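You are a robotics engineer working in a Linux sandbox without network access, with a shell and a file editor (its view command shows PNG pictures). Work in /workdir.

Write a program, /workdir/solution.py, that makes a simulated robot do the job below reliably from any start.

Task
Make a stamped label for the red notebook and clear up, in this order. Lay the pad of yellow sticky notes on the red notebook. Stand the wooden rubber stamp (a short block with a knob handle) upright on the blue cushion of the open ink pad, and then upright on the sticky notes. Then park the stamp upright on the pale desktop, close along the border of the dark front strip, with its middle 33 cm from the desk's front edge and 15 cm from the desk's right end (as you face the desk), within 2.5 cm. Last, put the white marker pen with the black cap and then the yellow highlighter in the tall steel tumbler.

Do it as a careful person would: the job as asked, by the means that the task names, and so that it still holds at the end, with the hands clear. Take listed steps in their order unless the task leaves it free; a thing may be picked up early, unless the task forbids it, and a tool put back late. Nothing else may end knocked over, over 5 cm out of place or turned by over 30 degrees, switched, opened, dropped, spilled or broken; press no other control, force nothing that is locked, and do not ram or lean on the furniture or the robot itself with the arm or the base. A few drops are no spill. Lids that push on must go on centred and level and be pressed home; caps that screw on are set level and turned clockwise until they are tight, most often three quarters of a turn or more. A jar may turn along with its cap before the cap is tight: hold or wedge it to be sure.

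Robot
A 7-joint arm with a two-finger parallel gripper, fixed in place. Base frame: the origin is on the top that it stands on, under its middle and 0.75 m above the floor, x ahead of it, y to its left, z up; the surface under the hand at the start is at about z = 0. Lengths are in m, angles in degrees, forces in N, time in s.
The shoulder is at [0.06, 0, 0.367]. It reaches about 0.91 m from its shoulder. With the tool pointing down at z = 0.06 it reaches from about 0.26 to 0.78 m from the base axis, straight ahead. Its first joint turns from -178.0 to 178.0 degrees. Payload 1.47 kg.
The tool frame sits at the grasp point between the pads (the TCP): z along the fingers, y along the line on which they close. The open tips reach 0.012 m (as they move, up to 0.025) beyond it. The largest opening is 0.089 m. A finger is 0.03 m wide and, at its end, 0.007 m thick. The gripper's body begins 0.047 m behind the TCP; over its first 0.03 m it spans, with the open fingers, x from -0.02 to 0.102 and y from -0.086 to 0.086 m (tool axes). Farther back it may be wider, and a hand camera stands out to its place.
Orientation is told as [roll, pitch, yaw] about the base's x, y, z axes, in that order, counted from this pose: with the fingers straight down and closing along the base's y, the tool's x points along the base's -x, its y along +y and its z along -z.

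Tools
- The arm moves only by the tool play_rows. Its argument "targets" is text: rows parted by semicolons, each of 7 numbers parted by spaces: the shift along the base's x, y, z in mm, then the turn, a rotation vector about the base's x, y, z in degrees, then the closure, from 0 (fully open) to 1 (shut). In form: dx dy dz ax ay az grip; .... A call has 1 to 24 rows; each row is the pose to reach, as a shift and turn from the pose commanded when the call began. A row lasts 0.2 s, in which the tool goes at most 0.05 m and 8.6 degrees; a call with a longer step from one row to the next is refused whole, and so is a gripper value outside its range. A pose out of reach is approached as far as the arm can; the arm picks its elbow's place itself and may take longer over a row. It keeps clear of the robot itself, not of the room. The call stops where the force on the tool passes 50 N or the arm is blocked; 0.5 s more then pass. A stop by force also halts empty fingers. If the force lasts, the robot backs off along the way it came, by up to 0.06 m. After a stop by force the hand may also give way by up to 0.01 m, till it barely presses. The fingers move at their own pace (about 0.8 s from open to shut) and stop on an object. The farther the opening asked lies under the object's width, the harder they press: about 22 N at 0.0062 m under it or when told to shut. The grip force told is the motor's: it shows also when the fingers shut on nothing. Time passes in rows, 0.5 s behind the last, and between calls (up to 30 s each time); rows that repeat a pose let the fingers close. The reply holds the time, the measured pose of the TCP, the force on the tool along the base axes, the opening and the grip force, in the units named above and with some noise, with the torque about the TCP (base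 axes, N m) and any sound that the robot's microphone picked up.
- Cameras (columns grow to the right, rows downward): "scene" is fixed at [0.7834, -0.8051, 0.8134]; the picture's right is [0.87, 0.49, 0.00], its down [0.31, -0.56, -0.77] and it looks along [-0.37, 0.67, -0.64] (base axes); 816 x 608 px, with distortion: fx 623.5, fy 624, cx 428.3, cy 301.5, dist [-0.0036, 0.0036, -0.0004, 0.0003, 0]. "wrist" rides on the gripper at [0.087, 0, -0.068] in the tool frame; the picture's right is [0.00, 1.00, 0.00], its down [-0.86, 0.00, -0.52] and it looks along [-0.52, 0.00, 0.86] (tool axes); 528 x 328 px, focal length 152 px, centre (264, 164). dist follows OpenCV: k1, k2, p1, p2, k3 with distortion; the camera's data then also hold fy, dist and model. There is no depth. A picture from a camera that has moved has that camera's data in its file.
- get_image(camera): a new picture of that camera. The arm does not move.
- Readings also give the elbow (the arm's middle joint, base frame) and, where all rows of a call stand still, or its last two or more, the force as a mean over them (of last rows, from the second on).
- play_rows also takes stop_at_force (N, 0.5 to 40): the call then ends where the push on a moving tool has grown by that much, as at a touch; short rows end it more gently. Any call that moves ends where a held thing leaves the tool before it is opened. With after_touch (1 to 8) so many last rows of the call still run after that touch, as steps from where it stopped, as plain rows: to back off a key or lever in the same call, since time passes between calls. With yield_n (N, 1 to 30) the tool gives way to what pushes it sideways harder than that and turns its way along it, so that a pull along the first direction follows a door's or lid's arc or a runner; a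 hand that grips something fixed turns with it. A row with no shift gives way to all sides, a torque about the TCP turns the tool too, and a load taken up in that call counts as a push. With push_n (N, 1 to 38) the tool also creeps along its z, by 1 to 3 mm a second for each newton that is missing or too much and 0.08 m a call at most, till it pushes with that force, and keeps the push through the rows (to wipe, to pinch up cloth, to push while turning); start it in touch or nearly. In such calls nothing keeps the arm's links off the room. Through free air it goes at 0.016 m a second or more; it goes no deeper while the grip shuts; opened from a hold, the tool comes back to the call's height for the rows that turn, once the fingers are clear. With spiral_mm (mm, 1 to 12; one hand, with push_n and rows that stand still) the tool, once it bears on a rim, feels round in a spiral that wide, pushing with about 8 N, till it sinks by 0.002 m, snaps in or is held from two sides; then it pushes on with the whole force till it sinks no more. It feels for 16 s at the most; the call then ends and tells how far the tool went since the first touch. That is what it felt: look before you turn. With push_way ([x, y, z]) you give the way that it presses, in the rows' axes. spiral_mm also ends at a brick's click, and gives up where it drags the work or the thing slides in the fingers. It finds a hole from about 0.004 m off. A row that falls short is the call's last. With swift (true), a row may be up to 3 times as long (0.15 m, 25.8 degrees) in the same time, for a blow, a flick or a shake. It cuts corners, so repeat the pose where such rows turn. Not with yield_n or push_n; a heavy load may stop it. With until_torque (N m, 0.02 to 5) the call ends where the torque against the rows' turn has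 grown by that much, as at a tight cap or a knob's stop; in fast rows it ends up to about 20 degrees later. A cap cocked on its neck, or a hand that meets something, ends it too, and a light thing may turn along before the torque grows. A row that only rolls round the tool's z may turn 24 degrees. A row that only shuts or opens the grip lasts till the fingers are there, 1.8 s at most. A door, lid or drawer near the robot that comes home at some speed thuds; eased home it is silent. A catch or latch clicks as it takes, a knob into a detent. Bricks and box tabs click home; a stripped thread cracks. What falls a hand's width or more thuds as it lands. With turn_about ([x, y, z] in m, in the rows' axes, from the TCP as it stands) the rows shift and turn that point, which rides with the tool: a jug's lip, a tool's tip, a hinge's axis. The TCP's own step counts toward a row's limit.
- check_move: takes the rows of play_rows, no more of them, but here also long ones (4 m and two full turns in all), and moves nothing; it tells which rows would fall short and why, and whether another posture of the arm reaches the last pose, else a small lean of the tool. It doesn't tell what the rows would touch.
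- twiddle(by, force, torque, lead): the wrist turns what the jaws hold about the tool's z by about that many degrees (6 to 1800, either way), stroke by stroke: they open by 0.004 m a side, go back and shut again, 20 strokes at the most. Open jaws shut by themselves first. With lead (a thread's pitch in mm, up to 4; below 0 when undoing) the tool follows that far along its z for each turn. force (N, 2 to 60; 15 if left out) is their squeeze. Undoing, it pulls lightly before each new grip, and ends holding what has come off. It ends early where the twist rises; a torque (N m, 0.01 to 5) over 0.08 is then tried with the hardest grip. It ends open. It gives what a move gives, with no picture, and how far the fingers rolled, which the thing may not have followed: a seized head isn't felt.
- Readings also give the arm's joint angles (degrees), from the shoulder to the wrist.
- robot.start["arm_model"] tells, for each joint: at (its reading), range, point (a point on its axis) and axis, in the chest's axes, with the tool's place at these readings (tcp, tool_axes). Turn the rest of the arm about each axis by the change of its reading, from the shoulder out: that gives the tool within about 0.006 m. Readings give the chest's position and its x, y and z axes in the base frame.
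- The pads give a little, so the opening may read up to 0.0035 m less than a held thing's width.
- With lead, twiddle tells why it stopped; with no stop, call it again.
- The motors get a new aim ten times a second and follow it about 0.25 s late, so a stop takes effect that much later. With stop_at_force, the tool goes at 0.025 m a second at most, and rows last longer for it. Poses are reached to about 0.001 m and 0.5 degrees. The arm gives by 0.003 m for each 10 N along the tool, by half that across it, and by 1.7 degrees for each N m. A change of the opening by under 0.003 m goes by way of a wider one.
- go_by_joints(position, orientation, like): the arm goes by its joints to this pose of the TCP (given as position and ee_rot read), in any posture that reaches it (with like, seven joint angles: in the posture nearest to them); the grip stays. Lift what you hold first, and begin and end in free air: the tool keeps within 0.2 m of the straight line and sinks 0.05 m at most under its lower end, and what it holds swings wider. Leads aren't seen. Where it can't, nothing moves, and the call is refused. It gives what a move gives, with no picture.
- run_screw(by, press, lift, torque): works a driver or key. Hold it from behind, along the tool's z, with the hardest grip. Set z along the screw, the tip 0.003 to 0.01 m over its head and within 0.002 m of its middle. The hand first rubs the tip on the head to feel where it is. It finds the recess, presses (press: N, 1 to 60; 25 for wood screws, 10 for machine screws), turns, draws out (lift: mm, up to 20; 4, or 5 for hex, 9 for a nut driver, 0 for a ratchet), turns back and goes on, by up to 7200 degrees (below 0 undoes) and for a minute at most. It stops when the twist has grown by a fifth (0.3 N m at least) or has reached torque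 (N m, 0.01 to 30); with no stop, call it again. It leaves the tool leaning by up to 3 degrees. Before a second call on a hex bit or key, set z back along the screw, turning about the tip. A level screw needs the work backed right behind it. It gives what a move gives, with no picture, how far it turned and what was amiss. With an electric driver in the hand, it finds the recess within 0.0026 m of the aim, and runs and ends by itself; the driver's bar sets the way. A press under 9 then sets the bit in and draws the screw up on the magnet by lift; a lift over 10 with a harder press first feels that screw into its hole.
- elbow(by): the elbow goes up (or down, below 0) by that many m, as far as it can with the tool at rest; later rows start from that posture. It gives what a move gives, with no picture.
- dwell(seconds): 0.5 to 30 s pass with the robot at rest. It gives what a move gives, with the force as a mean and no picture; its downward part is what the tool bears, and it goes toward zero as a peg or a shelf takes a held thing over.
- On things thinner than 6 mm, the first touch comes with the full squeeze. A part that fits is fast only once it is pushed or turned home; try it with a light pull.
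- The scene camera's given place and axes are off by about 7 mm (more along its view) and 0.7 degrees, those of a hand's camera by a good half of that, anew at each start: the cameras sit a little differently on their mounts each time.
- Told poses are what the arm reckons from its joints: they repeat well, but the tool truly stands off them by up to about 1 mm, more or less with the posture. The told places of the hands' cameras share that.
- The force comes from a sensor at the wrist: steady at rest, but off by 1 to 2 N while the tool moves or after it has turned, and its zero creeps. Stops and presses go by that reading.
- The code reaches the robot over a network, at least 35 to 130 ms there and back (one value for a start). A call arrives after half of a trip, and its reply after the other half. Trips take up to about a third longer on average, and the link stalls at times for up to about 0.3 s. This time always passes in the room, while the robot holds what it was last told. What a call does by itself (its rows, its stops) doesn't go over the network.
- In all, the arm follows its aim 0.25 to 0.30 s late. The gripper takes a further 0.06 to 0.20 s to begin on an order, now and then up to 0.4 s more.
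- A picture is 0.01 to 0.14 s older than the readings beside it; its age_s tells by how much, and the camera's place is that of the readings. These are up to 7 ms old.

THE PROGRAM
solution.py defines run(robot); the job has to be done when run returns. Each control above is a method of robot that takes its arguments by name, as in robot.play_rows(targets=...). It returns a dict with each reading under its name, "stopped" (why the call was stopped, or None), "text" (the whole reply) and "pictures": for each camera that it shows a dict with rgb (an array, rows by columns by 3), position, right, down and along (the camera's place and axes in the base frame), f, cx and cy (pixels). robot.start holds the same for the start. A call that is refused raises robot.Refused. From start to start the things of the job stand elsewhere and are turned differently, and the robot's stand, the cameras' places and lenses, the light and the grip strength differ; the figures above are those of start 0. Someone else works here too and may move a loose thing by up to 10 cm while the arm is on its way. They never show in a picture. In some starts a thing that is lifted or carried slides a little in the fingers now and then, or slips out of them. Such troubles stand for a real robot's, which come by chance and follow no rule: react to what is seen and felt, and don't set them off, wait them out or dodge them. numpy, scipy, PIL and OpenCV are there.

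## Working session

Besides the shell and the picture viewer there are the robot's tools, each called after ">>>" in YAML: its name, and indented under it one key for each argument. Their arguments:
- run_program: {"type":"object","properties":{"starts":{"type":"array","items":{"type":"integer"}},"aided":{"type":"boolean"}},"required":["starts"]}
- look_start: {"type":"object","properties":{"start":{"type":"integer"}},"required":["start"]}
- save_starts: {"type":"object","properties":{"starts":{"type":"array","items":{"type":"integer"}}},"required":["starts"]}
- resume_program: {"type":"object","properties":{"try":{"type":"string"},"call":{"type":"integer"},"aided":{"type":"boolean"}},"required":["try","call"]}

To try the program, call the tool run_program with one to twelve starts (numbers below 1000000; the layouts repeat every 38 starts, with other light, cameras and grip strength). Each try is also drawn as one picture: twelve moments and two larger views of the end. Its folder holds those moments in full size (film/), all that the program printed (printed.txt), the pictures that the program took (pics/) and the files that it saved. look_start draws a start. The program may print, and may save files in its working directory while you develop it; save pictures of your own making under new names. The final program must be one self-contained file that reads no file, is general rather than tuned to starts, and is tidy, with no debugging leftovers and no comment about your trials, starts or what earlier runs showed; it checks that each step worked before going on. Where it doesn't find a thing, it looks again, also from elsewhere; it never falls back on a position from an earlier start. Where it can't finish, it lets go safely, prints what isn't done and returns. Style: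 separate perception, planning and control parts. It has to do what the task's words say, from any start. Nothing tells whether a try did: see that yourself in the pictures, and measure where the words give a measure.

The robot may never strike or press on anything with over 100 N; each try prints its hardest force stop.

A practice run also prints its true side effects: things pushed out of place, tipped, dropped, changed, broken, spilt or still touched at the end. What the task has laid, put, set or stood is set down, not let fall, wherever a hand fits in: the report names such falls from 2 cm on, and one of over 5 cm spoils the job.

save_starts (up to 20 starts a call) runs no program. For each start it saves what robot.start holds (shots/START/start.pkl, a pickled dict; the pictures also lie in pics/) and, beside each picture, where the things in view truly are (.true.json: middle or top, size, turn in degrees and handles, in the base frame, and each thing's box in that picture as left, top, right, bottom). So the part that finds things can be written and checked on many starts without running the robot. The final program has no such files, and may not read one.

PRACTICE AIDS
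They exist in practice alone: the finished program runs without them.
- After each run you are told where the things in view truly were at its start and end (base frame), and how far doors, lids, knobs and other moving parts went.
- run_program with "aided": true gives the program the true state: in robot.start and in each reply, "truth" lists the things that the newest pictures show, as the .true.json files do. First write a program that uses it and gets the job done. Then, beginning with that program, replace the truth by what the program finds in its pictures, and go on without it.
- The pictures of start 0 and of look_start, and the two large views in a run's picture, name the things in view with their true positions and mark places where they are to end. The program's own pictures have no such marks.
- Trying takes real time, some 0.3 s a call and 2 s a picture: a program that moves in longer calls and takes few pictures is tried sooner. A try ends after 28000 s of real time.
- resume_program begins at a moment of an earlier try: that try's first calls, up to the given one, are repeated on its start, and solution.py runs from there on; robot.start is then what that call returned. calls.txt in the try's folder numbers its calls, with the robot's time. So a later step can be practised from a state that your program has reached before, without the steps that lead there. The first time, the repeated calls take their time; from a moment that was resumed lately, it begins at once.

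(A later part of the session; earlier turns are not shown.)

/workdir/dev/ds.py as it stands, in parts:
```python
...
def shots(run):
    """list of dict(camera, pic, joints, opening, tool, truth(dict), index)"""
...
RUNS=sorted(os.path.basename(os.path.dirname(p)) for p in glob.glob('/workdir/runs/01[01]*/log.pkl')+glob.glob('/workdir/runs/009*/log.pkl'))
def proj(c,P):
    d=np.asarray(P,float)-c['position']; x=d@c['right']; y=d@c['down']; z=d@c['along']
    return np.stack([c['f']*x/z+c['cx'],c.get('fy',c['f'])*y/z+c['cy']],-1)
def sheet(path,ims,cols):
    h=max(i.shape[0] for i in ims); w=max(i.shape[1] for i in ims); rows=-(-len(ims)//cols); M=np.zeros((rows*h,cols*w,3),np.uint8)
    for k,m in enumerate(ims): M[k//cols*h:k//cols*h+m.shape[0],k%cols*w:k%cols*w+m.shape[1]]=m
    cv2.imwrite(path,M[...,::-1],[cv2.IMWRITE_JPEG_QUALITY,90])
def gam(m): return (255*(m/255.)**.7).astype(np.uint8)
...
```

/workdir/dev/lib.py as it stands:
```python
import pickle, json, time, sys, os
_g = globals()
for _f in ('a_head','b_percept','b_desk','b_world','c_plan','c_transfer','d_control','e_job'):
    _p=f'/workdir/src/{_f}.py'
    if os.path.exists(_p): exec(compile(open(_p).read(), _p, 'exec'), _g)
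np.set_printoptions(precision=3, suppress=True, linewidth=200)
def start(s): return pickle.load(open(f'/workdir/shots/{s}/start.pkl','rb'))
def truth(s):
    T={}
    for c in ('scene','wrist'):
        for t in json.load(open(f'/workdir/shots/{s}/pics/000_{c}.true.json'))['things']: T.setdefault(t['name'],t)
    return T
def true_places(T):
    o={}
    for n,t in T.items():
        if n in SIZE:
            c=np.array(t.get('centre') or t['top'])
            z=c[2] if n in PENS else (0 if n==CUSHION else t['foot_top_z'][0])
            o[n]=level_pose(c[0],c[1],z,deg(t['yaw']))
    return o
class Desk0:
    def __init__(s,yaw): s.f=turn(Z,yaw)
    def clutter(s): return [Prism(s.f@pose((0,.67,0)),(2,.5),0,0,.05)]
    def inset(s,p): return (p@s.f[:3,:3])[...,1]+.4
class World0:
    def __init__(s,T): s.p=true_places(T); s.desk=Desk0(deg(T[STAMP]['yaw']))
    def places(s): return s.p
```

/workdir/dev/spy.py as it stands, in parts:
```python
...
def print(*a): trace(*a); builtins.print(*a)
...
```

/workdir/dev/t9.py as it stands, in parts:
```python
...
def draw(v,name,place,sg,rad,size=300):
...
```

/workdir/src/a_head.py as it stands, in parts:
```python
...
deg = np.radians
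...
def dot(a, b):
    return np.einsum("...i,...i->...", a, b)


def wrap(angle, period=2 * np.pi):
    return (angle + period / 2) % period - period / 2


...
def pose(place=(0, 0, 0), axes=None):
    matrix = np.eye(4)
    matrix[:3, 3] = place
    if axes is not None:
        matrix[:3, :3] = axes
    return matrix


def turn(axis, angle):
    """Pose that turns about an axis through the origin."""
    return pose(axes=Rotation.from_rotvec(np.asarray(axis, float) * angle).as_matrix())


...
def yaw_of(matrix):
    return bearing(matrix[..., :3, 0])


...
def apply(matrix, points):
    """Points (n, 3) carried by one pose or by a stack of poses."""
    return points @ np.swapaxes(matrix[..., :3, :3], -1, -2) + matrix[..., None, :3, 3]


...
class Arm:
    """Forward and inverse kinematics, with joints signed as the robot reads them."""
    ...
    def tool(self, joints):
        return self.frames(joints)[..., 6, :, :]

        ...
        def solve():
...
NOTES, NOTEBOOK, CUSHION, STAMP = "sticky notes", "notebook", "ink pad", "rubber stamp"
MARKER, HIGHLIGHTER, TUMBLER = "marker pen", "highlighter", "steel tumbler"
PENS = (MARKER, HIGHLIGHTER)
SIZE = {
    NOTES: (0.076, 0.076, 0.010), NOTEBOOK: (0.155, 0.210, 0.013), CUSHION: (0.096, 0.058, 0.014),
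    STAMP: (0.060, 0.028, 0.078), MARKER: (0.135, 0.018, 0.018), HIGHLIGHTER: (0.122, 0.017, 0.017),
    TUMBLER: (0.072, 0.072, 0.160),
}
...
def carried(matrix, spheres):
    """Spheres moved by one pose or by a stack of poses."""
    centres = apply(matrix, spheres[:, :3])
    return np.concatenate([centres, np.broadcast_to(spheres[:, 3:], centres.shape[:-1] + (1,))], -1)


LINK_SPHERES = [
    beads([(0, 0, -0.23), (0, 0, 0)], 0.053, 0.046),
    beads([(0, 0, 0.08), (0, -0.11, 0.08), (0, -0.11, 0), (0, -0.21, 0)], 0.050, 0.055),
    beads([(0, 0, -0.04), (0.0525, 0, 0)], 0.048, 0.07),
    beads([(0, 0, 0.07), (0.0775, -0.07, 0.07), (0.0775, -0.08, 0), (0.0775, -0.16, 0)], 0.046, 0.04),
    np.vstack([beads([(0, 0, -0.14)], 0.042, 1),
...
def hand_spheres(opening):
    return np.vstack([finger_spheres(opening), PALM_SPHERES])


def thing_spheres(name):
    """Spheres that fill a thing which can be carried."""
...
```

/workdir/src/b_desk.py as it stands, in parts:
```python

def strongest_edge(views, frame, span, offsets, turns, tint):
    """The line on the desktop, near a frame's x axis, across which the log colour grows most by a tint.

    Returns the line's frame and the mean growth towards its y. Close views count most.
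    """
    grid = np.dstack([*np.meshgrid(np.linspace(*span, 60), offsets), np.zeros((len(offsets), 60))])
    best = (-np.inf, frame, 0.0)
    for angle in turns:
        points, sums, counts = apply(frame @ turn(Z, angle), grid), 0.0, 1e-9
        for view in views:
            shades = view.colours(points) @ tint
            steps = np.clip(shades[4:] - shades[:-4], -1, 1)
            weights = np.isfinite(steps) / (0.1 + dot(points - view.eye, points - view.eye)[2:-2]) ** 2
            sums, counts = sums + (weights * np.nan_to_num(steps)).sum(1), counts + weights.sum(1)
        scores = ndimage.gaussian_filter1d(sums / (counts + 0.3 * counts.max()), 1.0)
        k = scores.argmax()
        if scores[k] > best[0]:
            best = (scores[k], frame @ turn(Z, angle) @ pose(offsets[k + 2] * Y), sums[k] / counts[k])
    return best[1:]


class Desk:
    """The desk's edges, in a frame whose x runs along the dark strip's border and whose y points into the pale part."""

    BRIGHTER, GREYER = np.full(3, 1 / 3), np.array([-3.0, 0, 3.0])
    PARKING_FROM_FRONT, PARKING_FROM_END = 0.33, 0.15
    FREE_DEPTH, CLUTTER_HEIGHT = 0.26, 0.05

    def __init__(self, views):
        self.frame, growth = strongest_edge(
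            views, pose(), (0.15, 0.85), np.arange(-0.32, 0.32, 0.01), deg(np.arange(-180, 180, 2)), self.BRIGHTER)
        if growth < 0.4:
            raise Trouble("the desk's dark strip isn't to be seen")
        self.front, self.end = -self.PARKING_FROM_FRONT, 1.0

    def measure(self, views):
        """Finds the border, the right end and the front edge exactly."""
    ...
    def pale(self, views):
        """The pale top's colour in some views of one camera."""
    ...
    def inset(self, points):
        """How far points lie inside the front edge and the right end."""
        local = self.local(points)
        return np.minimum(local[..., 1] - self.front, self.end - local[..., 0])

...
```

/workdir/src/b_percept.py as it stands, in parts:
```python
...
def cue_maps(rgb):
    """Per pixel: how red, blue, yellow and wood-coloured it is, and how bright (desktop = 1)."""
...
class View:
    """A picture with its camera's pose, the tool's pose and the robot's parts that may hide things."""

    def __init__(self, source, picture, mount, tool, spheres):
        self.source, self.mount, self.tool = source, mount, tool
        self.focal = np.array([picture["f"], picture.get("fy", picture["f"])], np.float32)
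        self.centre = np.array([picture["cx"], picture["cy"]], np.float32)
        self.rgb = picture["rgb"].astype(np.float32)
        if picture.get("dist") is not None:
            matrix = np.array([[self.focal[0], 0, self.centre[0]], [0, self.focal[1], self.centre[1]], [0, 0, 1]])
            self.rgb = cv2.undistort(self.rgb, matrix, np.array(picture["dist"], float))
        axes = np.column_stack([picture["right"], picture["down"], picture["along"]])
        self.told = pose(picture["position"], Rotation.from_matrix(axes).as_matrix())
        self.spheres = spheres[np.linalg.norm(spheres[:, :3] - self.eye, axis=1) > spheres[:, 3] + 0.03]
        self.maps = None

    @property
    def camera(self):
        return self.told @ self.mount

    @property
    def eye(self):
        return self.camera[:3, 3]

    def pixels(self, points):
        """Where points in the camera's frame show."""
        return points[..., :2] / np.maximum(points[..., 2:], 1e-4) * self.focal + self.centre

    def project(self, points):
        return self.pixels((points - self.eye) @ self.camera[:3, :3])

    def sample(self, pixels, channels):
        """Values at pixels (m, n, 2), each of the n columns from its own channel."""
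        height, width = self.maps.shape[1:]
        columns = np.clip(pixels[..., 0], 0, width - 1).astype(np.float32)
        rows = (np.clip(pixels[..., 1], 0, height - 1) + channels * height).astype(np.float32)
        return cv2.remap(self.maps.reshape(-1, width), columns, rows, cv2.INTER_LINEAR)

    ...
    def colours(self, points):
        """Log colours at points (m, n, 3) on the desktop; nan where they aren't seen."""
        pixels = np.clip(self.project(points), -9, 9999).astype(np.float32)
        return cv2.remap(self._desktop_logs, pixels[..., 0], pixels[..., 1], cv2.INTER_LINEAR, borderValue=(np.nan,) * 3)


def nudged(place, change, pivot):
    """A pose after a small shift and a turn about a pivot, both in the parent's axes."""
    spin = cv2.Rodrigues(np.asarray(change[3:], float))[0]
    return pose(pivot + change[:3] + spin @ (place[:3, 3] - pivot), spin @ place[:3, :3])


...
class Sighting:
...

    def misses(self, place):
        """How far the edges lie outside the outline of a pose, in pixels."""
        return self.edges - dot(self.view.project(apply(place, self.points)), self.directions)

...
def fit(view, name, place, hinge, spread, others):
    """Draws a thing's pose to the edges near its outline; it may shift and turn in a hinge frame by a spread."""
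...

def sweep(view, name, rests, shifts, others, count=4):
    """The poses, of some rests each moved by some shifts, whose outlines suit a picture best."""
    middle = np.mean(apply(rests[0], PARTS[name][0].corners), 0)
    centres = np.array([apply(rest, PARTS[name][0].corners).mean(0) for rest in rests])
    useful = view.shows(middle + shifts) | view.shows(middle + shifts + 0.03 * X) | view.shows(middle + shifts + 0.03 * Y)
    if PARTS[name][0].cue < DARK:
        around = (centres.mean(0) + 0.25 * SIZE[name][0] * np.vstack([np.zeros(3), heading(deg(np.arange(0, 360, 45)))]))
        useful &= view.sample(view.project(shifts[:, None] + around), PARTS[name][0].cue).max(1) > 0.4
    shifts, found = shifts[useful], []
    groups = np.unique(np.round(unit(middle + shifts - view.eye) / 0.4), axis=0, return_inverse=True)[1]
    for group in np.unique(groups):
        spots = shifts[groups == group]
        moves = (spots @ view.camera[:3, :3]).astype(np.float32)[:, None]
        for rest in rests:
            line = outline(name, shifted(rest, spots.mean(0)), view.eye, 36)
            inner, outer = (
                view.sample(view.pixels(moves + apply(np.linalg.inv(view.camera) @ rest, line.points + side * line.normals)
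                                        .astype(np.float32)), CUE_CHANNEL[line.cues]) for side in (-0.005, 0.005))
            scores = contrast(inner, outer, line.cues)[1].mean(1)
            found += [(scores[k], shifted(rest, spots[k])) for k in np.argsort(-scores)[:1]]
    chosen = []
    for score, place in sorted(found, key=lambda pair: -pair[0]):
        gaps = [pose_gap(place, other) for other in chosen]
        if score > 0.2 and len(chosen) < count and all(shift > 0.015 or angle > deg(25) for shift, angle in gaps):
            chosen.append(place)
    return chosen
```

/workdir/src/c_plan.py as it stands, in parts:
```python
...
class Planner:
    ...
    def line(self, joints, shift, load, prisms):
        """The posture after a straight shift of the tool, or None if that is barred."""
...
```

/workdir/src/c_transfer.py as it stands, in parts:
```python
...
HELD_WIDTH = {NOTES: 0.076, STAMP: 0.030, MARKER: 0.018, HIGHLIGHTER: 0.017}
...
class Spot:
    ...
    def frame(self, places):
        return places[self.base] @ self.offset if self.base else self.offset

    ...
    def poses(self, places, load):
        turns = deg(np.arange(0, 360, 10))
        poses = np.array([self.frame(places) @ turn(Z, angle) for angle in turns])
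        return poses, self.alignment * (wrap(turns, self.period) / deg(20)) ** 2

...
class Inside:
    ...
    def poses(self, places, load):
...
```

```bash
cd /workdir && python - <<'E'
p='src/b_desk.py'; s=open(p).read()
a=s.index('    grid = np.dstack([*np.meshgrid(np.linspace(*span'); b=s.index('class Desk:')
s=s[:a]+'''    grid = np.dstack([*np.meshgrid(np.linspace(*span, 60), offsets), np.zeros((len(offsets), 60))])
    sums, counts = np.zeros((2, len(turns), len(offsets) - 4))
    for (k, angle), view in itertools.product(enumerate(turns), views):
        points = apply(frame @ turn(Z, angle), grid)
        shades = view.colours(points) @ tint
        steps = np.clip(shades[4:] - shades[:-4], -1, 1)
        weights = np.isfinite(steps) / (focus ** 2 + dot(points - view.eye, points - view.eye)[2:-2]) ** 2
        sums[k] += (weights * np.nan_to_num(steps)).sum(1)
        counts[k] += weights.sum(1)
    scores = ndimage.gaussian_filter1d(sums / (counts + 0.5 * counts.max() + 1e-9), 1.0)
    k, j = np.unravel_index(scores.argmax(), scores.shape)
    return frame @ turn(Z, turns[k]) @ pose(offsets[j + 2] * Y), sums[k, j] / (counts[k, j] + 1e-9)


'''+s[b:]
s=s.replace("def strongest_edge(views, frame, span, offsets, turns, tint):","def strongest_edge(views, frame, span, offsets, turns, tint, focus=0.3):")
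s=s.replace("Returns the line's frame and the mean growth towards its y. Close views count most.","Returns the line's frame and the mean growth towards its y. What is nearer than focus counts most.")
s=s.replace("deg(np.arange(-180, 180, 2)), self.BRIGHTER)","deg(np.arange(-180, 180, 2)), self.BRIGHTER, 3)")
open(p,'w').write(s)
E
cat > src/b_world.py <<'E'


STANDING = np.array([0.03, 0.03, 0.0003, 0.003, 0.003, 0.4])
FALLEN = np.array([0.03, 0.03, 0.006, 0.1, 0.1, 0.4])
GRIPPED = np.array([0.002, 0.0005, 0.002, 0.01, 0.03, 0.01])
SLIDING = np.array([0.008, 0.0005, 0.008, 0.02, 0.4, 0.02])
RELEASED = np.array([0.002, 0.002, 0.001, 0.003, 0.003, 0.04])


class PoseFilter:
    """Kalman filter over the poses of things and the cameras' offsets from their told poses.

    A free thing's errors are shifts and turns in the base's axes about its own origin. Those
    of the held thing, whose pose is kept in the tool's frame, and of a camera's mount are
    shifts and turns in the frame of the tool and of the told camera.
    """

    MOUNT_SPREADS = {"wrist": (0.005, 0.008), "scene": (0.009, 0.014)}
    MODEL_ERROR = np.array([0.0006, 0.0006, 0.0006, 0.005, 0.005, 0.008])
    SURPRISE = 20.0

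    def __init__(self):
        names = [*self.MOUNT_SPREADS, *SIZE]
        self.slots = {name: slice(6 * k, 6 * k + 6) for k, name in enumerate(names)}
        self.poses, self.held = {}, None
        self.covariance = np.zeros((6 * len(names), 6 * len(names)))
        for camera, spreads in self.MOUNT_SPREADS.items():
            self.restart(camera, np.eye(4), np.repeat(spreads, 3))

    def place(self, name, tool):
        return tool @ self.poses[name] if name == self.held else self.poses[name].copy()

    def hinge(self, name, place, tool):
        return tool if name == self.held else pose(place[:3, 3])

    def spread(self, name):
        return np.sqrt(np.diag(self.covariance)[self.slots[name]])

    def restart(self, name, start, spread):
        """Forgets what was known of a pose."""
        slot = self.slots[name]
        self.poses[name] = start.copy()
        self.covariance[slot] = self.covariance[:, slot] = 0
        self.covariance[slot, slot] = np.diag(spread ** 2)

    def _linearise(self, sighting):
        """A sighting's misses, their slopes by the state, and their covariance."""
        name, view = sighting.name, sighting.view
        place = self.place(name, view.tool)
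        own = sighting.slopes(place, self.hinge(name, place, view.tool))
        slopes = np.zeros((len(own), len(self.covariance)))
        slopes[:, self.slots[name]] = own
        slopes[:, self.slots[view.source]] = -sighting.slopes(place, view.told)
        blur = 0.6 * sighting.directions
        noise = np.diag(sighting.variances) + own * self.MODEL_ERROR ** 2 @ own.T + 0.4 * blur @ blur.T + 0.5
        return sighting.misses(place), slopes, slopes @ self.covariance @ slopes.T + noise

    def surprise(self, sighting):
        """How badly a sighting suits the known pose, beyond its own scatter."""
        misses, _, covariance = self._linearise(sighting)
        misses = misses - sighting.misses(sighting.place)
        return misses @ np.linalg.solve(covariance, misses)

    def update(self, sighting):
        misses, slopes, covariance = self._linearise(sighting)
        gain = np.linalg.solve(covariance, slopes @ self.covariance).T
        change = gain @ misses
        self.covariance -= gain @ covariance @ gain.T
        for name, matrix in self.poses.items():
            free = name in SIZE and name != self.held
            matrix[:] = nudged(matrix, change[self.slots[name]], matrix[:3, 3] if free else np.zeros(3))


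def resting_poses(name):
    """The ways in which a thing may lie on a level top at the origin, in steps of its turn."""
    width = SIZE[name][1]
    rests = [(pose(width / 2 * Z) if name in PENS else pose(),
              {NOTES: 90, TUMBLER: 10, MARKER: 360, CUSHION: 360}.get(name, 180))]
    if name == STAMP:
        rests += [(pose((0, 0.035, width / 2)) @ turn(X, deg(89)), 360),
                  (pose((0.045, 0, 0.029)) @ turn(Y, deg(-103)), 360)]
    return [[turn(Z, angle) @ rest for angle in deg(np.arange(0, period, 10))] for rest, period in rests]


class World:
    """What is known of the desk and the things on it."""

    ORDER = (NOTEBOOK, NOTES, CUSHION, HIGHLIGHTER, STAMP, TUMBLER, MARKER)
    LEAST_QUALITY, SURE_QUALITY = 0.4, 0.55

    def __init__(self, arm):
        self.arm, self.filter = arm, PoseFilter()
        self.desk, self.pale, self.desk_views = None, {}, []
        self.stowed, self.handled = set(), set()

    @property
    def held(self):
        return self.filter.held

    @property
    def in_hand(self):
        return self.filter.poses.get(self.held)

    def places(self):
        """Poses of the things that are known to be on the desk."""
        return {name: place.copy() for name, place in self.filter.poses.items()
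                if name in SIZE and name != self.held and name not in self.stowed}

    def view(self, source, picture, joints, tool, opening):
        frames = self.arm.frames(joints)
        spheres = [carried(frame, link) for frame, link in zip(frames, LINK_SPHERES)]
        view = View(source, picture, self.filter, tool, np.vstack(spheres + [carried(tool, hand_spheres(opening))]))
        if source in self.pale:
            view.maps = cue_maps(view.rgb / self.pale[source])
        return view

    def _others(self, name, view):
        return [(other, self.filter.place(other, view.tool)) for other in self.ORDER
                if other != name and other in self.filter.poses and other not in self.stowed]

    def _ground(self, name, points):
        """Height of what a thing would lie on at some points."""
        heights = np.zeros(points.shape[:-1])
        for other, place in self.places().items():
            if name in HELD_WIDTH and other != name and other in (NOTEBOOK, CUSHION, NOTES):
                inside = (np.abs(apply(np.linalg.inv(place), points)[..., :2]) < np.divide(SIZE[other][:2], 2)).all(-1)
                heights = np.maximum(heights, inside * (place[2, 3] + SIZE[other][2]))
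        return heights

    def _looseness(self, name, place):
        """How far a thing found at a place may be from lying or standing level."""
        if name == self.held:
            return SLIDING
        if name not in self.handled:
            return STANDING
        level = np.ptp(self._ground(name, carried(place, thing_spheres(name))[:, :3])) < 0.002
        return STANDING if level and (name != STAMP or place[2, 2] > 0.9) else FALLEN

    def _fit(self, view, name, place):
        spread = np.hypot(self._looseness(name, place), self.filter.spread(view.source).max(where=np.arange(6) < 3, initial=0)
                          * (np.arange(6) < 3))
        return fit(view, name, place, self.filter.hinge(name, place, view.tool), spread, self._others(name, view))

    def _guesses(self, view, name, around):
        """Poses that may suit a view: in the hand, around a pose, or anywhere on the desk."""
        if name == self.held:
            slides = np.array(list(itertools.product(np.arange(-0.018, 0.019, 0.006), [0], (-0.006, 0, 0.006, 0.012))))
            rests = [view.tool @ turn(Y, angle) @ self.in_hand for angle in deg(np.arange(-88, 89, 4))]
            return sweep(view, name, rests, slides @ view.tool[:3, :3].T)
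        centre, reach = (self.arm.shoulder, 1.0) if around is None else (around[:3, 3], 0.13)
        steps = np.arange(-reach, reach, 0.012 if name == NOTEBOOK else 0.006)
        shifts = np.dstack([*np.meshgrid(steps, steps), np.zeros((len(steps),) * 2)]).reshape(-1, 3)
        shifts = shifts[np.linalg.norm(shifts, axis=1) < reach] + centre * (1, 1, 0)
        local = self.desk.local(shifts)
        shifts = shifts[(self.desk.inset(shifts) > -0.02) & (local[:, 0] > -0.05) & (local[:, 1] < Desk.FREE_DEPTH + 0.1)]
        if name in self.handled:
            shifts[:, 2] = self._ground(name, shifts)
        ways = resting_poses(name)[:None if name in self.handled else 1]
        return [place for rests in ways for place in sweep(view, name, rests, shifts)]

    def _search(self, name, views, around=None):
        """Sightings of the pose that suits some views best, the best sighting first."""
        places = []
        for view in views:
            for sighting in (self._fit(view, name, place) for place in self._guesses(view, name, around)):
                if sighting and sighting.quality > self.LEAST_QUALITY:
                    places.append(sighting)
        options = []
        for first in sorted(places, key=lambda sighting: -sighting.merit)[:6]:
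            others = [self._fit(view, name, first.place) for view in views if view is not first.view]
            options.append([first] + [sighting for sighting in others if sighting])
        return max(options, key=lambda option: sum(sighting.merit for sighting in option), default=[])

    def _adopt(self, sighting):
        name, place = sighting.name, sighting.place
        start = np.linalg.inv(sighting.view.tool) @ place if name == self.held else place
        self.filter.restart(name, start, self._looseness(name, place))
        self.filter.update(sighting)

    def survey(self, views):
        """Finds the desk and the things in views of the whole scene."""
        self.desk = self.desk or Desk(views)
        for source in self.filter.MOUNT_SPREADS:
            self.pale[source] = self.desk.pale([view for view in views if view.source == source])
        for view in views:
            view.maps = cue_maps(view.rgb / self.pale[view.source])
        for name in self.ORDER:
            if name not in self.filter.poses:
                self.locate(name, views)

    def locate(self, name, views):
        """Looks for a thing all over the desk; tells whether it was found."""
        found = self._search(name, views)
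        if not found or found[0].quality < self.SURE_QUALITY or sum(sighting.merit for sighting in found) < 0.1:
            return False
        self._adopt(found[0])
        for view in views:
            if view is not found[0].view:
                self._confirm(self._fit(view, name, self.filter.place(name, view.tool)))
        return True

    def _confirm(self, sighting):
        suits = sighting and sighting.quality > self.LEAST_QUALITY and self.filter.surprise(sighting) < self.filter.SURPRISE
        if suits:
            self.filter.update(sighting)
        return suits
E
python - <<'E'
p='/workdir/src/b_percept.py'; s=open(p).read()
s=s.replace('''    def __init__(self, source, picture, mount, tool, spheres):
        self.source, self.mount, self.tool = source, mount, tool''','''    def __init__(self, source, picture, mounts, tool, spheres):
        self.source, self.mounts, self.tool = source, mounts, tool''')
s=s.replace("return self.told @ self.mount\n","return self.told @ self.mounts[self.source]\n")
s=s.replace("def sweep(view, name, rests, shifts, others, count=4):","def sweep(view, name, rests, shifts, count=4):")
s=s.replace('''    def misses(self, place):''','''    @property
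    def merit(self):
        """Above 0 if it speaks for the pose; more so, the more of the thing is shown and the closer."""
        return (self.quality - 0.35) * self.share / max(1.0, 500 * self.pixel_size)

    @property
    def pixel_size(self):
        return np.linalg.norm(self.place[:3, 3] - self.view.eye) / self.view.focal[0]

    @property
    def variances(self):
        return (1 + self.misses(self.place) ** 2) / np.maximum(self.weights, 1e-3)

    def misses(self, place):''')
open(p,'w').write(s)
p='/workdir/src/b_world.py'; s=open(p).read()
s=s.replace("View(source, picture, self.filter, tool,","View(source, picture, self.filter.poses, tool,")
open(p,'w').write(s)
E
cd dev && cat > t12.py <<'E'
from ds import *
def err(n,p,t):
    per={NOTES:90,TUMBLER:1e-3,MARKER:360,CUSHION:360}.get(n,180)
    return '%s(%3.0f %3.0f %3.0f°)'%(n[:3] if n!=NOTEBOOK else 'boo',*(1000*(p-t)[:2,3]),np.degrees(wrap(yaw_of(p)-yaw_of(t),deg(per))))
if __name__=='__main__':
  for run in sys.argv[1:] or RUNS:
    S,sh=shots(run); arm=Arm(S); W=World(arm); t0=time.time()
    vs=[W.view(s['camera'],s['pic'],s['joints'],s['tool'],s['opening']) for s in sh[:6]]
    W.survey(vs); W.desk.measure([v for v in vs if v.source=='wrist']); T=true_places(sh[5]['truth']); d=W.desk
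    print(run,' '.join(err(n,W.places()[n],T[n]) if n in W.places() else n+' NONE' for n in World.ORDER),'| %.1f %.3f f%.3f e%.3f'%(np.degrees(yaw_of(d.frame)),d.frame[:3,3]@d.frame[:3,1],d.front,d.end),'%.1fs'%(time.time()-t0))
    print('     ',[(1000*W.filter.poses[c][:3,3]).round(1).tolist()+Rotation.from_matrix(W.filter.poses[c][:3,:3]).as_rotvec(degrees=True).round(2).tolist() for c in('wrist','scene')],(1000*W.filter.spread('wrist')).round(1))
E
python t12.py
```

```text
009_start0 boo(  0   4   1°) sti( -6   8  -1°) ink(  0   6  -0°) hig( -4   4  -1°) rub( -1   6  -6°) ste( -2  -1  -0°) mar( -2  -1   1°) | 0.8 -0.082 f-0.322 e0.901 24.7s
      [[-0.4, 1.7, -11.3, -0.15, 0.05, -0.25], [-4.7, -0.1, -2.9, -0.14, 0.8, 0.42]] [1.4 1.5 1.1 3.  2.5 2.5]
010_start1 boo(  3  -4   1°) sti(  0  -2   0°) ink(  0  -1  -1°) hig( -1  -4   0°) rub(  2   2   1°) steel tumbler NONE mar( -1   0  -0°) | 0.0 -0.076 f-0.322 e0.952 28.8s
      [[1.6, -1.3, 3.4, -0.33, -0.1, -0.15], [1.7, 7.2, 13.0, 0.88, 0.64, 0.3]] [1.2 1.3 0.7 2.5 1.8 1.7]
010_start2 boo(  2  -3  -0°) sti( -2  -0  -1°) ink( -2  -1  -0°) hig( -2   3   1°) rub( -2   3   1°) ste( -0   0   0°) mar( -1  -1  -0°) | 0.0 -0.076 f-0.322 e0.949 33.8s
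      [[1.2, -1.4, -7.7, -0.16, -0.12, -0.09], [15.4, 1.1, -6.7, 0.39, -0.33, 0.48]] [1.  1.1 0.8 2.2 1.9 1.8]
010_start3 boo( -1  -4   0°) sti( -2  -2  -0°) ink pad NONE hig( -4  -0   0°) rub( -1   1   0°) ste( -1  -1   0°) mar( -1  -4  -1°) | -0.2 -0.072 f-0.322 e0.949 30.3s
      [[2.1, 3.5, -0.2, 0.25, -0.04, 0.49], [11.1, 9.2, 9.5, 0.34, 0.11, 0.04]] [1.2 1.  0.8 2.  2.  1.8]
010_start6 boo( -0  -1  -0°) sti(  2  -7  -1°) ink( -1  -1   0°) hig( -2  -2  -0°) rub( -0  -3  -0°) ste( -1  -0  -0°) mar( -3   0  -0°) | 0.0 -0.077 f-0.322 e0.952 29.7s
      [[1.4, -0.6, 3.7, -0.14, -0.17, -0.25], [3.4, 9.2, 2.8, 0.94, -0.41, 0.11]] [1.2 1.2 0.8 2.3 2.2 1.8]
011_start10 boo(  2  -6  -0°) sti(  1  -1  -1°) ink(  2  -0  -1°) hig( -4   2  -0°) rub( -1   1   0°) ste(  1   1   0°) mar(  1   1  -1°) | 0.0 -0.076 f-0.322 e0.952 33.0s
      [[1.9, 0.7, -1.9, -0.21, 0.19, -0.2], [5.1, -4.1, 5.3, 0.21, 0.45, -0.26]] [1.2 1.3 0.8 2.6 2.1 2.2]
011_start12 boo(  1 -10   0°) sti(  0   2   0°) ink( -1  -0   0°) hig(-14  -9  -0°) rub( -1   3  -9°) ste(  0  -3  -0°) mar( -1   0  -0°) | 0.2 -0.079 f-0.318 e0.902 34.6s
      [[2.0, -1.8, -6.3, 0.33, 0.32, 0.02], [1.9, -7.1, 6.8, 0.03, -0.62, -0.25]] [1.2 1.2 0.8 2.4 2.1 1.8]
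011_start13 boo(  2  -5   1°) sti( -5   7   1°) ink pad NONE hig(  0  -5  -1°) rub( -4   3  -2°) ste( -4   3   0°) mar( -6   6  -0°) | -0.2 -0.071 f-0.330 e0.947 32.8s
      [[-9.7, 1.3, -9.7, -0.24, 0.55, 0.16], [2.0, -1.2, 14.2, -0.4, 0.16, 0.01]] [1.7 1.5 1.  2.9 3.3 2.4]
011_start19 boo( -2   1  -0°) sti(  1  -4   1°) ink( -2   1  -1°) hig(  5   1  -0°) rub( -2   0   0°) ste( -1  -0   0°) mar( -0  -0   0°) | 0.0 -0.075 f-0.322 e1.050 28.5s
      [[3.1, 4.1, 6.5, 0.0, 0.82, 0.24], [3.5, 7.6, -3.3, 0.28, 0.27, -1.04]] [1.1 1.2 0.8 2.4 1.8 2. ]
011_start34 notebook NONE sti( -0  -0  -0°) ink( -2  -2  -1°) hig( -0  -2   0°) rub( -1  -1   0°) ste(  0  -1   0°) mar(  2  -1  -1°) | -45.0 -0.077 f-0.322 e1.004 30.0s
      [[1.1, 0.2, 9.9, 0.06, -0.09, -0.24], [6.4, 7.1, 14.5, 0.33, 0.13, 0.6]] [1.1 1.  0.8 2.1 2.1 1.8]
011_start4 boo(  0  -2   0°) sti( -1  -2   0°) ink(  1   1   1°) hig( -3  -2  -1°) rub( -2  -6  22°) ste(  2   2   0°) mar(  2   0  -0°) | 0.0 -0.074 f-0.326 e1.005 29.4s
      [[1.2, -0.6, 6.6, -0.09, -0.07, 0.24], [4.6, 13.8, -19.9, 0.39, -0.38, 0.13]] [1.2 1.1 0.8 2.1 1.9 1.9]
011_start5 boo( -2   1   1°) sti(  4  -4  -0°) ink( -2   1   0°) hig(  6  -4   0°) rub( -6   0  -4°) ste( -1   1   0°) mar( -1  -1   0°) | 0.2 -0.078 f-0.322 e1.002 25.2s
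      [[2.0, 3.2, 0.3, 0.04, -0.34, -0.15], [11.4, 4.1, -6.6, 0.58, -0.12, 0.61]] [1.1 1.1 0.8 2.3 1.8 1.9]
011_start7 boo( -2  -3  -0°) sti( -4  -0  -1°) ink(  1  -3   0°) highlighter NONE rub( -3  -4  -2°) ste(  3   0   0°) mar(  2   2  -2°) | -0.2 -0.075 f-0.318 e0.899 27.1s
      [[1.0, 2.7, -2.2, -0.61, -0.11, -0.13], [-2.5, -1.4, 7.4, 0.35, 0.04, -0.29]] [1.2 1.2 0.8 2.4 2.1 2. ]
```

```bash
cd /workdir/dev && cat > t13.py <<'E'
from t12 import *
import cProfile,pstats
S,sh=shots('011_start34'); arm=Arm(S); W=World(arm)
vs=[W.view(s['camera'],s['pic'],s['joints'],s['tool'],s['opening']) for s in sh[:6]]
cProfile.run('W.survey(vs)','prof'); pstats.Stats('prof').sort_stats('cumtime').print_stats(22)
E
python t13.py | tail -30 | cut -c1-150; cat > t14.py <<'E'
from t12 import *
from t9 import draw
ims=[]
for run,name in (('010_start1',TUMBLER),('010_start3',CUSHION),('011_start13',CUSHION),('011_start34',NOTEBOOK),('011_start7',HIGHLIGHTER)):
    S,sh=shots(run); arm=Arm(S); W=World(arm)
    vs=[W.view(s['camera'],s['pic'],s['joints'],s['tool'],s['opening']) for s in sh[:6]]
    W.survey(vs); T=true_places(sh[5]['truth'])
    for v in vs:
        sg=W._fit(v,name,T[name]); ims.append(draw(v,name,sg.place if sg else T[name],sg,.9*max(SIZE[name]),260))
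    print(run,name,[(round(s.quality,2),round(s.share,2),round(s.merit,2),err(name,s.place,T[name])) for s in W._search(name,vs)])
sheet('v.jpg',ims,6)
E
python t14.py
```

```text
         13645810 function calls (13621683 primitive calls) in 35.294 seconds

   Ordered by: cumulative time
   List reduced from 323 to 22 due to restriction <22>

   ncalls  tottime  percall  cumtime  percall filename:lineno(function)
        1    0.000    0.000   35.299   35.299 {built-in method builtins.exec}
        1    0.000    0.000   35.299   35.299 <string>:1(<module>)
        1    0.012    0.012   35.299   35.299 /workdir/src/b_world.py:180(survey)
        7    0.001    0.000   34.595    4.942 /workdir/src/b_world.py:191(locate)
        7    0.002    0.000   34.097    4.871 /workdir/src/b_world.py:161(_search)
       42    0.105    0.002   29.326    0.698 /workdir/src/b_world.py:144(_guesses)
       42    0.431    0.010   29.011    0.691 /workdir/src/b_percept.py:279(sweep)
    24747    3.430    0.000   12.245    0.000 /workdir/src/b_percept.py:294(<genexpr>)
    10241    1.011    0.000    9.484    0.001 /workdir/src/b_percept.py:96(outline)
    30593    5.694    0.000    5.694    0.000 /workdir/src/b_percept.py:141(pixels)
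    23881    0.623    0.000    5.617    0.000 /workdir/src/b_percept.py:46(silhouette)
      407    0.009    0.000    5.213    0.013 /workdir/src/b_world.py:139(_fit)
      407    0.191    0.000    5.186    0.013 /workdir/src/b_percept.py:260(fit)
     2124    3.289    0.002    4.953    0.002 /workdir/src/b_percept.py:155(shows)
     1992    0.285    0.000    3.791    0.002 /workdir/src/b_percept.py:235(match_edges)
    22471    0.631    0.000    3.180    0.000 /workdir/src/b_percept.py:148(sample)
    32311    0.696    0.000    2.716    0.000 /workdir/src/a_head.py:85(pose_gap)
      209    0.000    0.000    1.961    0.009 /workdir/src/b_world.py:165(<genexpr>)
    23557    1.756    0.000    1.756    0.000 {remap}


010_start1 steel tumbler [(np.float64(0.68), 1.0, np.float64(0.18), 'ste(  1  -3  -0°)'), (np.float64(0.76), 1.0, np.float64(0.41), 'ste( -0  -1   0°)'), (np.float64(0.52), 1.0, np.float64(0.13), 'ste( -2  -1   0°)'), (np.float64(0.88), 0.2, np.float64(0.06), 'ste( -1   2  -0°)')]
010_start3 ink pad [(np.float64(0.55), 1.0, np.float64(0.2), 'ink( -1   0   0°)'), (np.float64(0.56), 1.0, np.float64(0.21), 'ink( -1   1   0°)'), (np.float64(0.86), 0.88, np.float64(0.19), 'ink( -4  -0  -1°)'), (np.float64(0.66), 1.0, np.float64(0.21), 'ink(  1  -0  -1°)'), (np.float64(0.79), 1.0, np.float64(0.23), 'ink( -1  -2   0°)'), (np.float64(0.83), 0.7, np.float64(0.27), 'ink( -1  -2  -1°)')]
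011_start13 ink pad [(np.float64(0.65), 1.0, np.float64(0.3), 'ink( -5   9   1°)'), (np.float64(0.64), 1.0, np.float64(0.29), 'ink( -5   8   1°)'), (np.float64(0.88), 0.62, np.float64(0.12), 'ink(  9   8  -1°)'), (np.float64(0.53), 1.0, np.float64(0.1), 'ink(  6  -1   1°)'), (np.float64(0.82), 1.0, np.float64(0.23), 'ink( -4   3   1°)'), (np.float64(0.63), 0.97, np.float64(0.23), 'ink( -3   2   1°)')]
011_start34 notebook [(np.float64(0.51), 1.0, np.float64(0.16), 'boo( -5  -7   0°)'), (np.float64(0.58), 1.0, np.float64(0.13), 'boo( -4   1   0°)'), (np.float64(0.66), 0.42, np.float64(0.07), 'boo( -6  -2  -0°)'), (np.float64(0.73), 1.0, np.float64(0.3), 'boo( -2  -2   0°)'), (np.float64(0.55), 1.0, np.float64(0.2), 'boo( -9  -8   1°)'), (np.float64(0.86), 0.49, np.float64(0.17), 'boo(  6  -4   0°)')]
011_start7 highlighter [(np.float64(0.54), 1.0, np.float64(0.11), 'hig( -9 -10   1°)'), (np.float64(0.75), 1.0, np.float64(0.4), 'hig( -5  -6  -1°)'), (np.float64(0.57), 1.0, np.float64(0.12), 'hig(-15 -18   1°)'), (np.float64(0.66), 1.0, np.float64(0.23), 'hig(-10 -11   0°)'), (np.float64(0.78), 1.0, np.float64(0.43), 'hig( -5  -6  -1°)')]
```

```bash
cd /workdir/dev && cat > t15.py <<'E'
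from ds import *
ims=[]
for run in ('011_start7','011_start12','010_start2','010_start1'):
    S,sh=shots(run)
    for name in (HIGHLIGHTER,MARKER):
        c=[]
        for s in sh:
            if s['camera']!='wrist' or name not in s['now'] or s['truth'][name]['centre'][2]>.012: continue
            p=true_places(s['truth'])[name]; ends=apply(p,np.array([[-.07,0,0],[.07,0,0]])); u=proj(s['pic'],ends)
            if (u>5).all() and (u<(520,320)).all() and s['opening']>.025: c.append((-np.linalg.norm(u[0]-u[1]),len(c),s,p))
        for _,_,s,p in sorted(c)[:2]:
            xs,ys=np.meshgrid(np.arange(-.08,.08,.00035),np.arange(.025,-.025,-.00035)); P=apply(p,np.dstack([xs,ys,0*xs])); u=proj(s['pic'],P).astype(np.float32)
            m=gam(cv2.remap(s['pic']['rgb'],u[...,0],u[...,1],cv2.INTER_CUBIC))
            for x in (-SIZE[name][0]/2,0,SIZE[name][0]/2): cv2.line(m,(int((x+.08)/.00035),0),(int((x+.08)/.00035),25),(0,255,255),1)
            ims.append(m)
sheet('v.jpg',ims,4)
E
cp v.jpg v2.jpg; python t15.py
```

```text
(no output)
```

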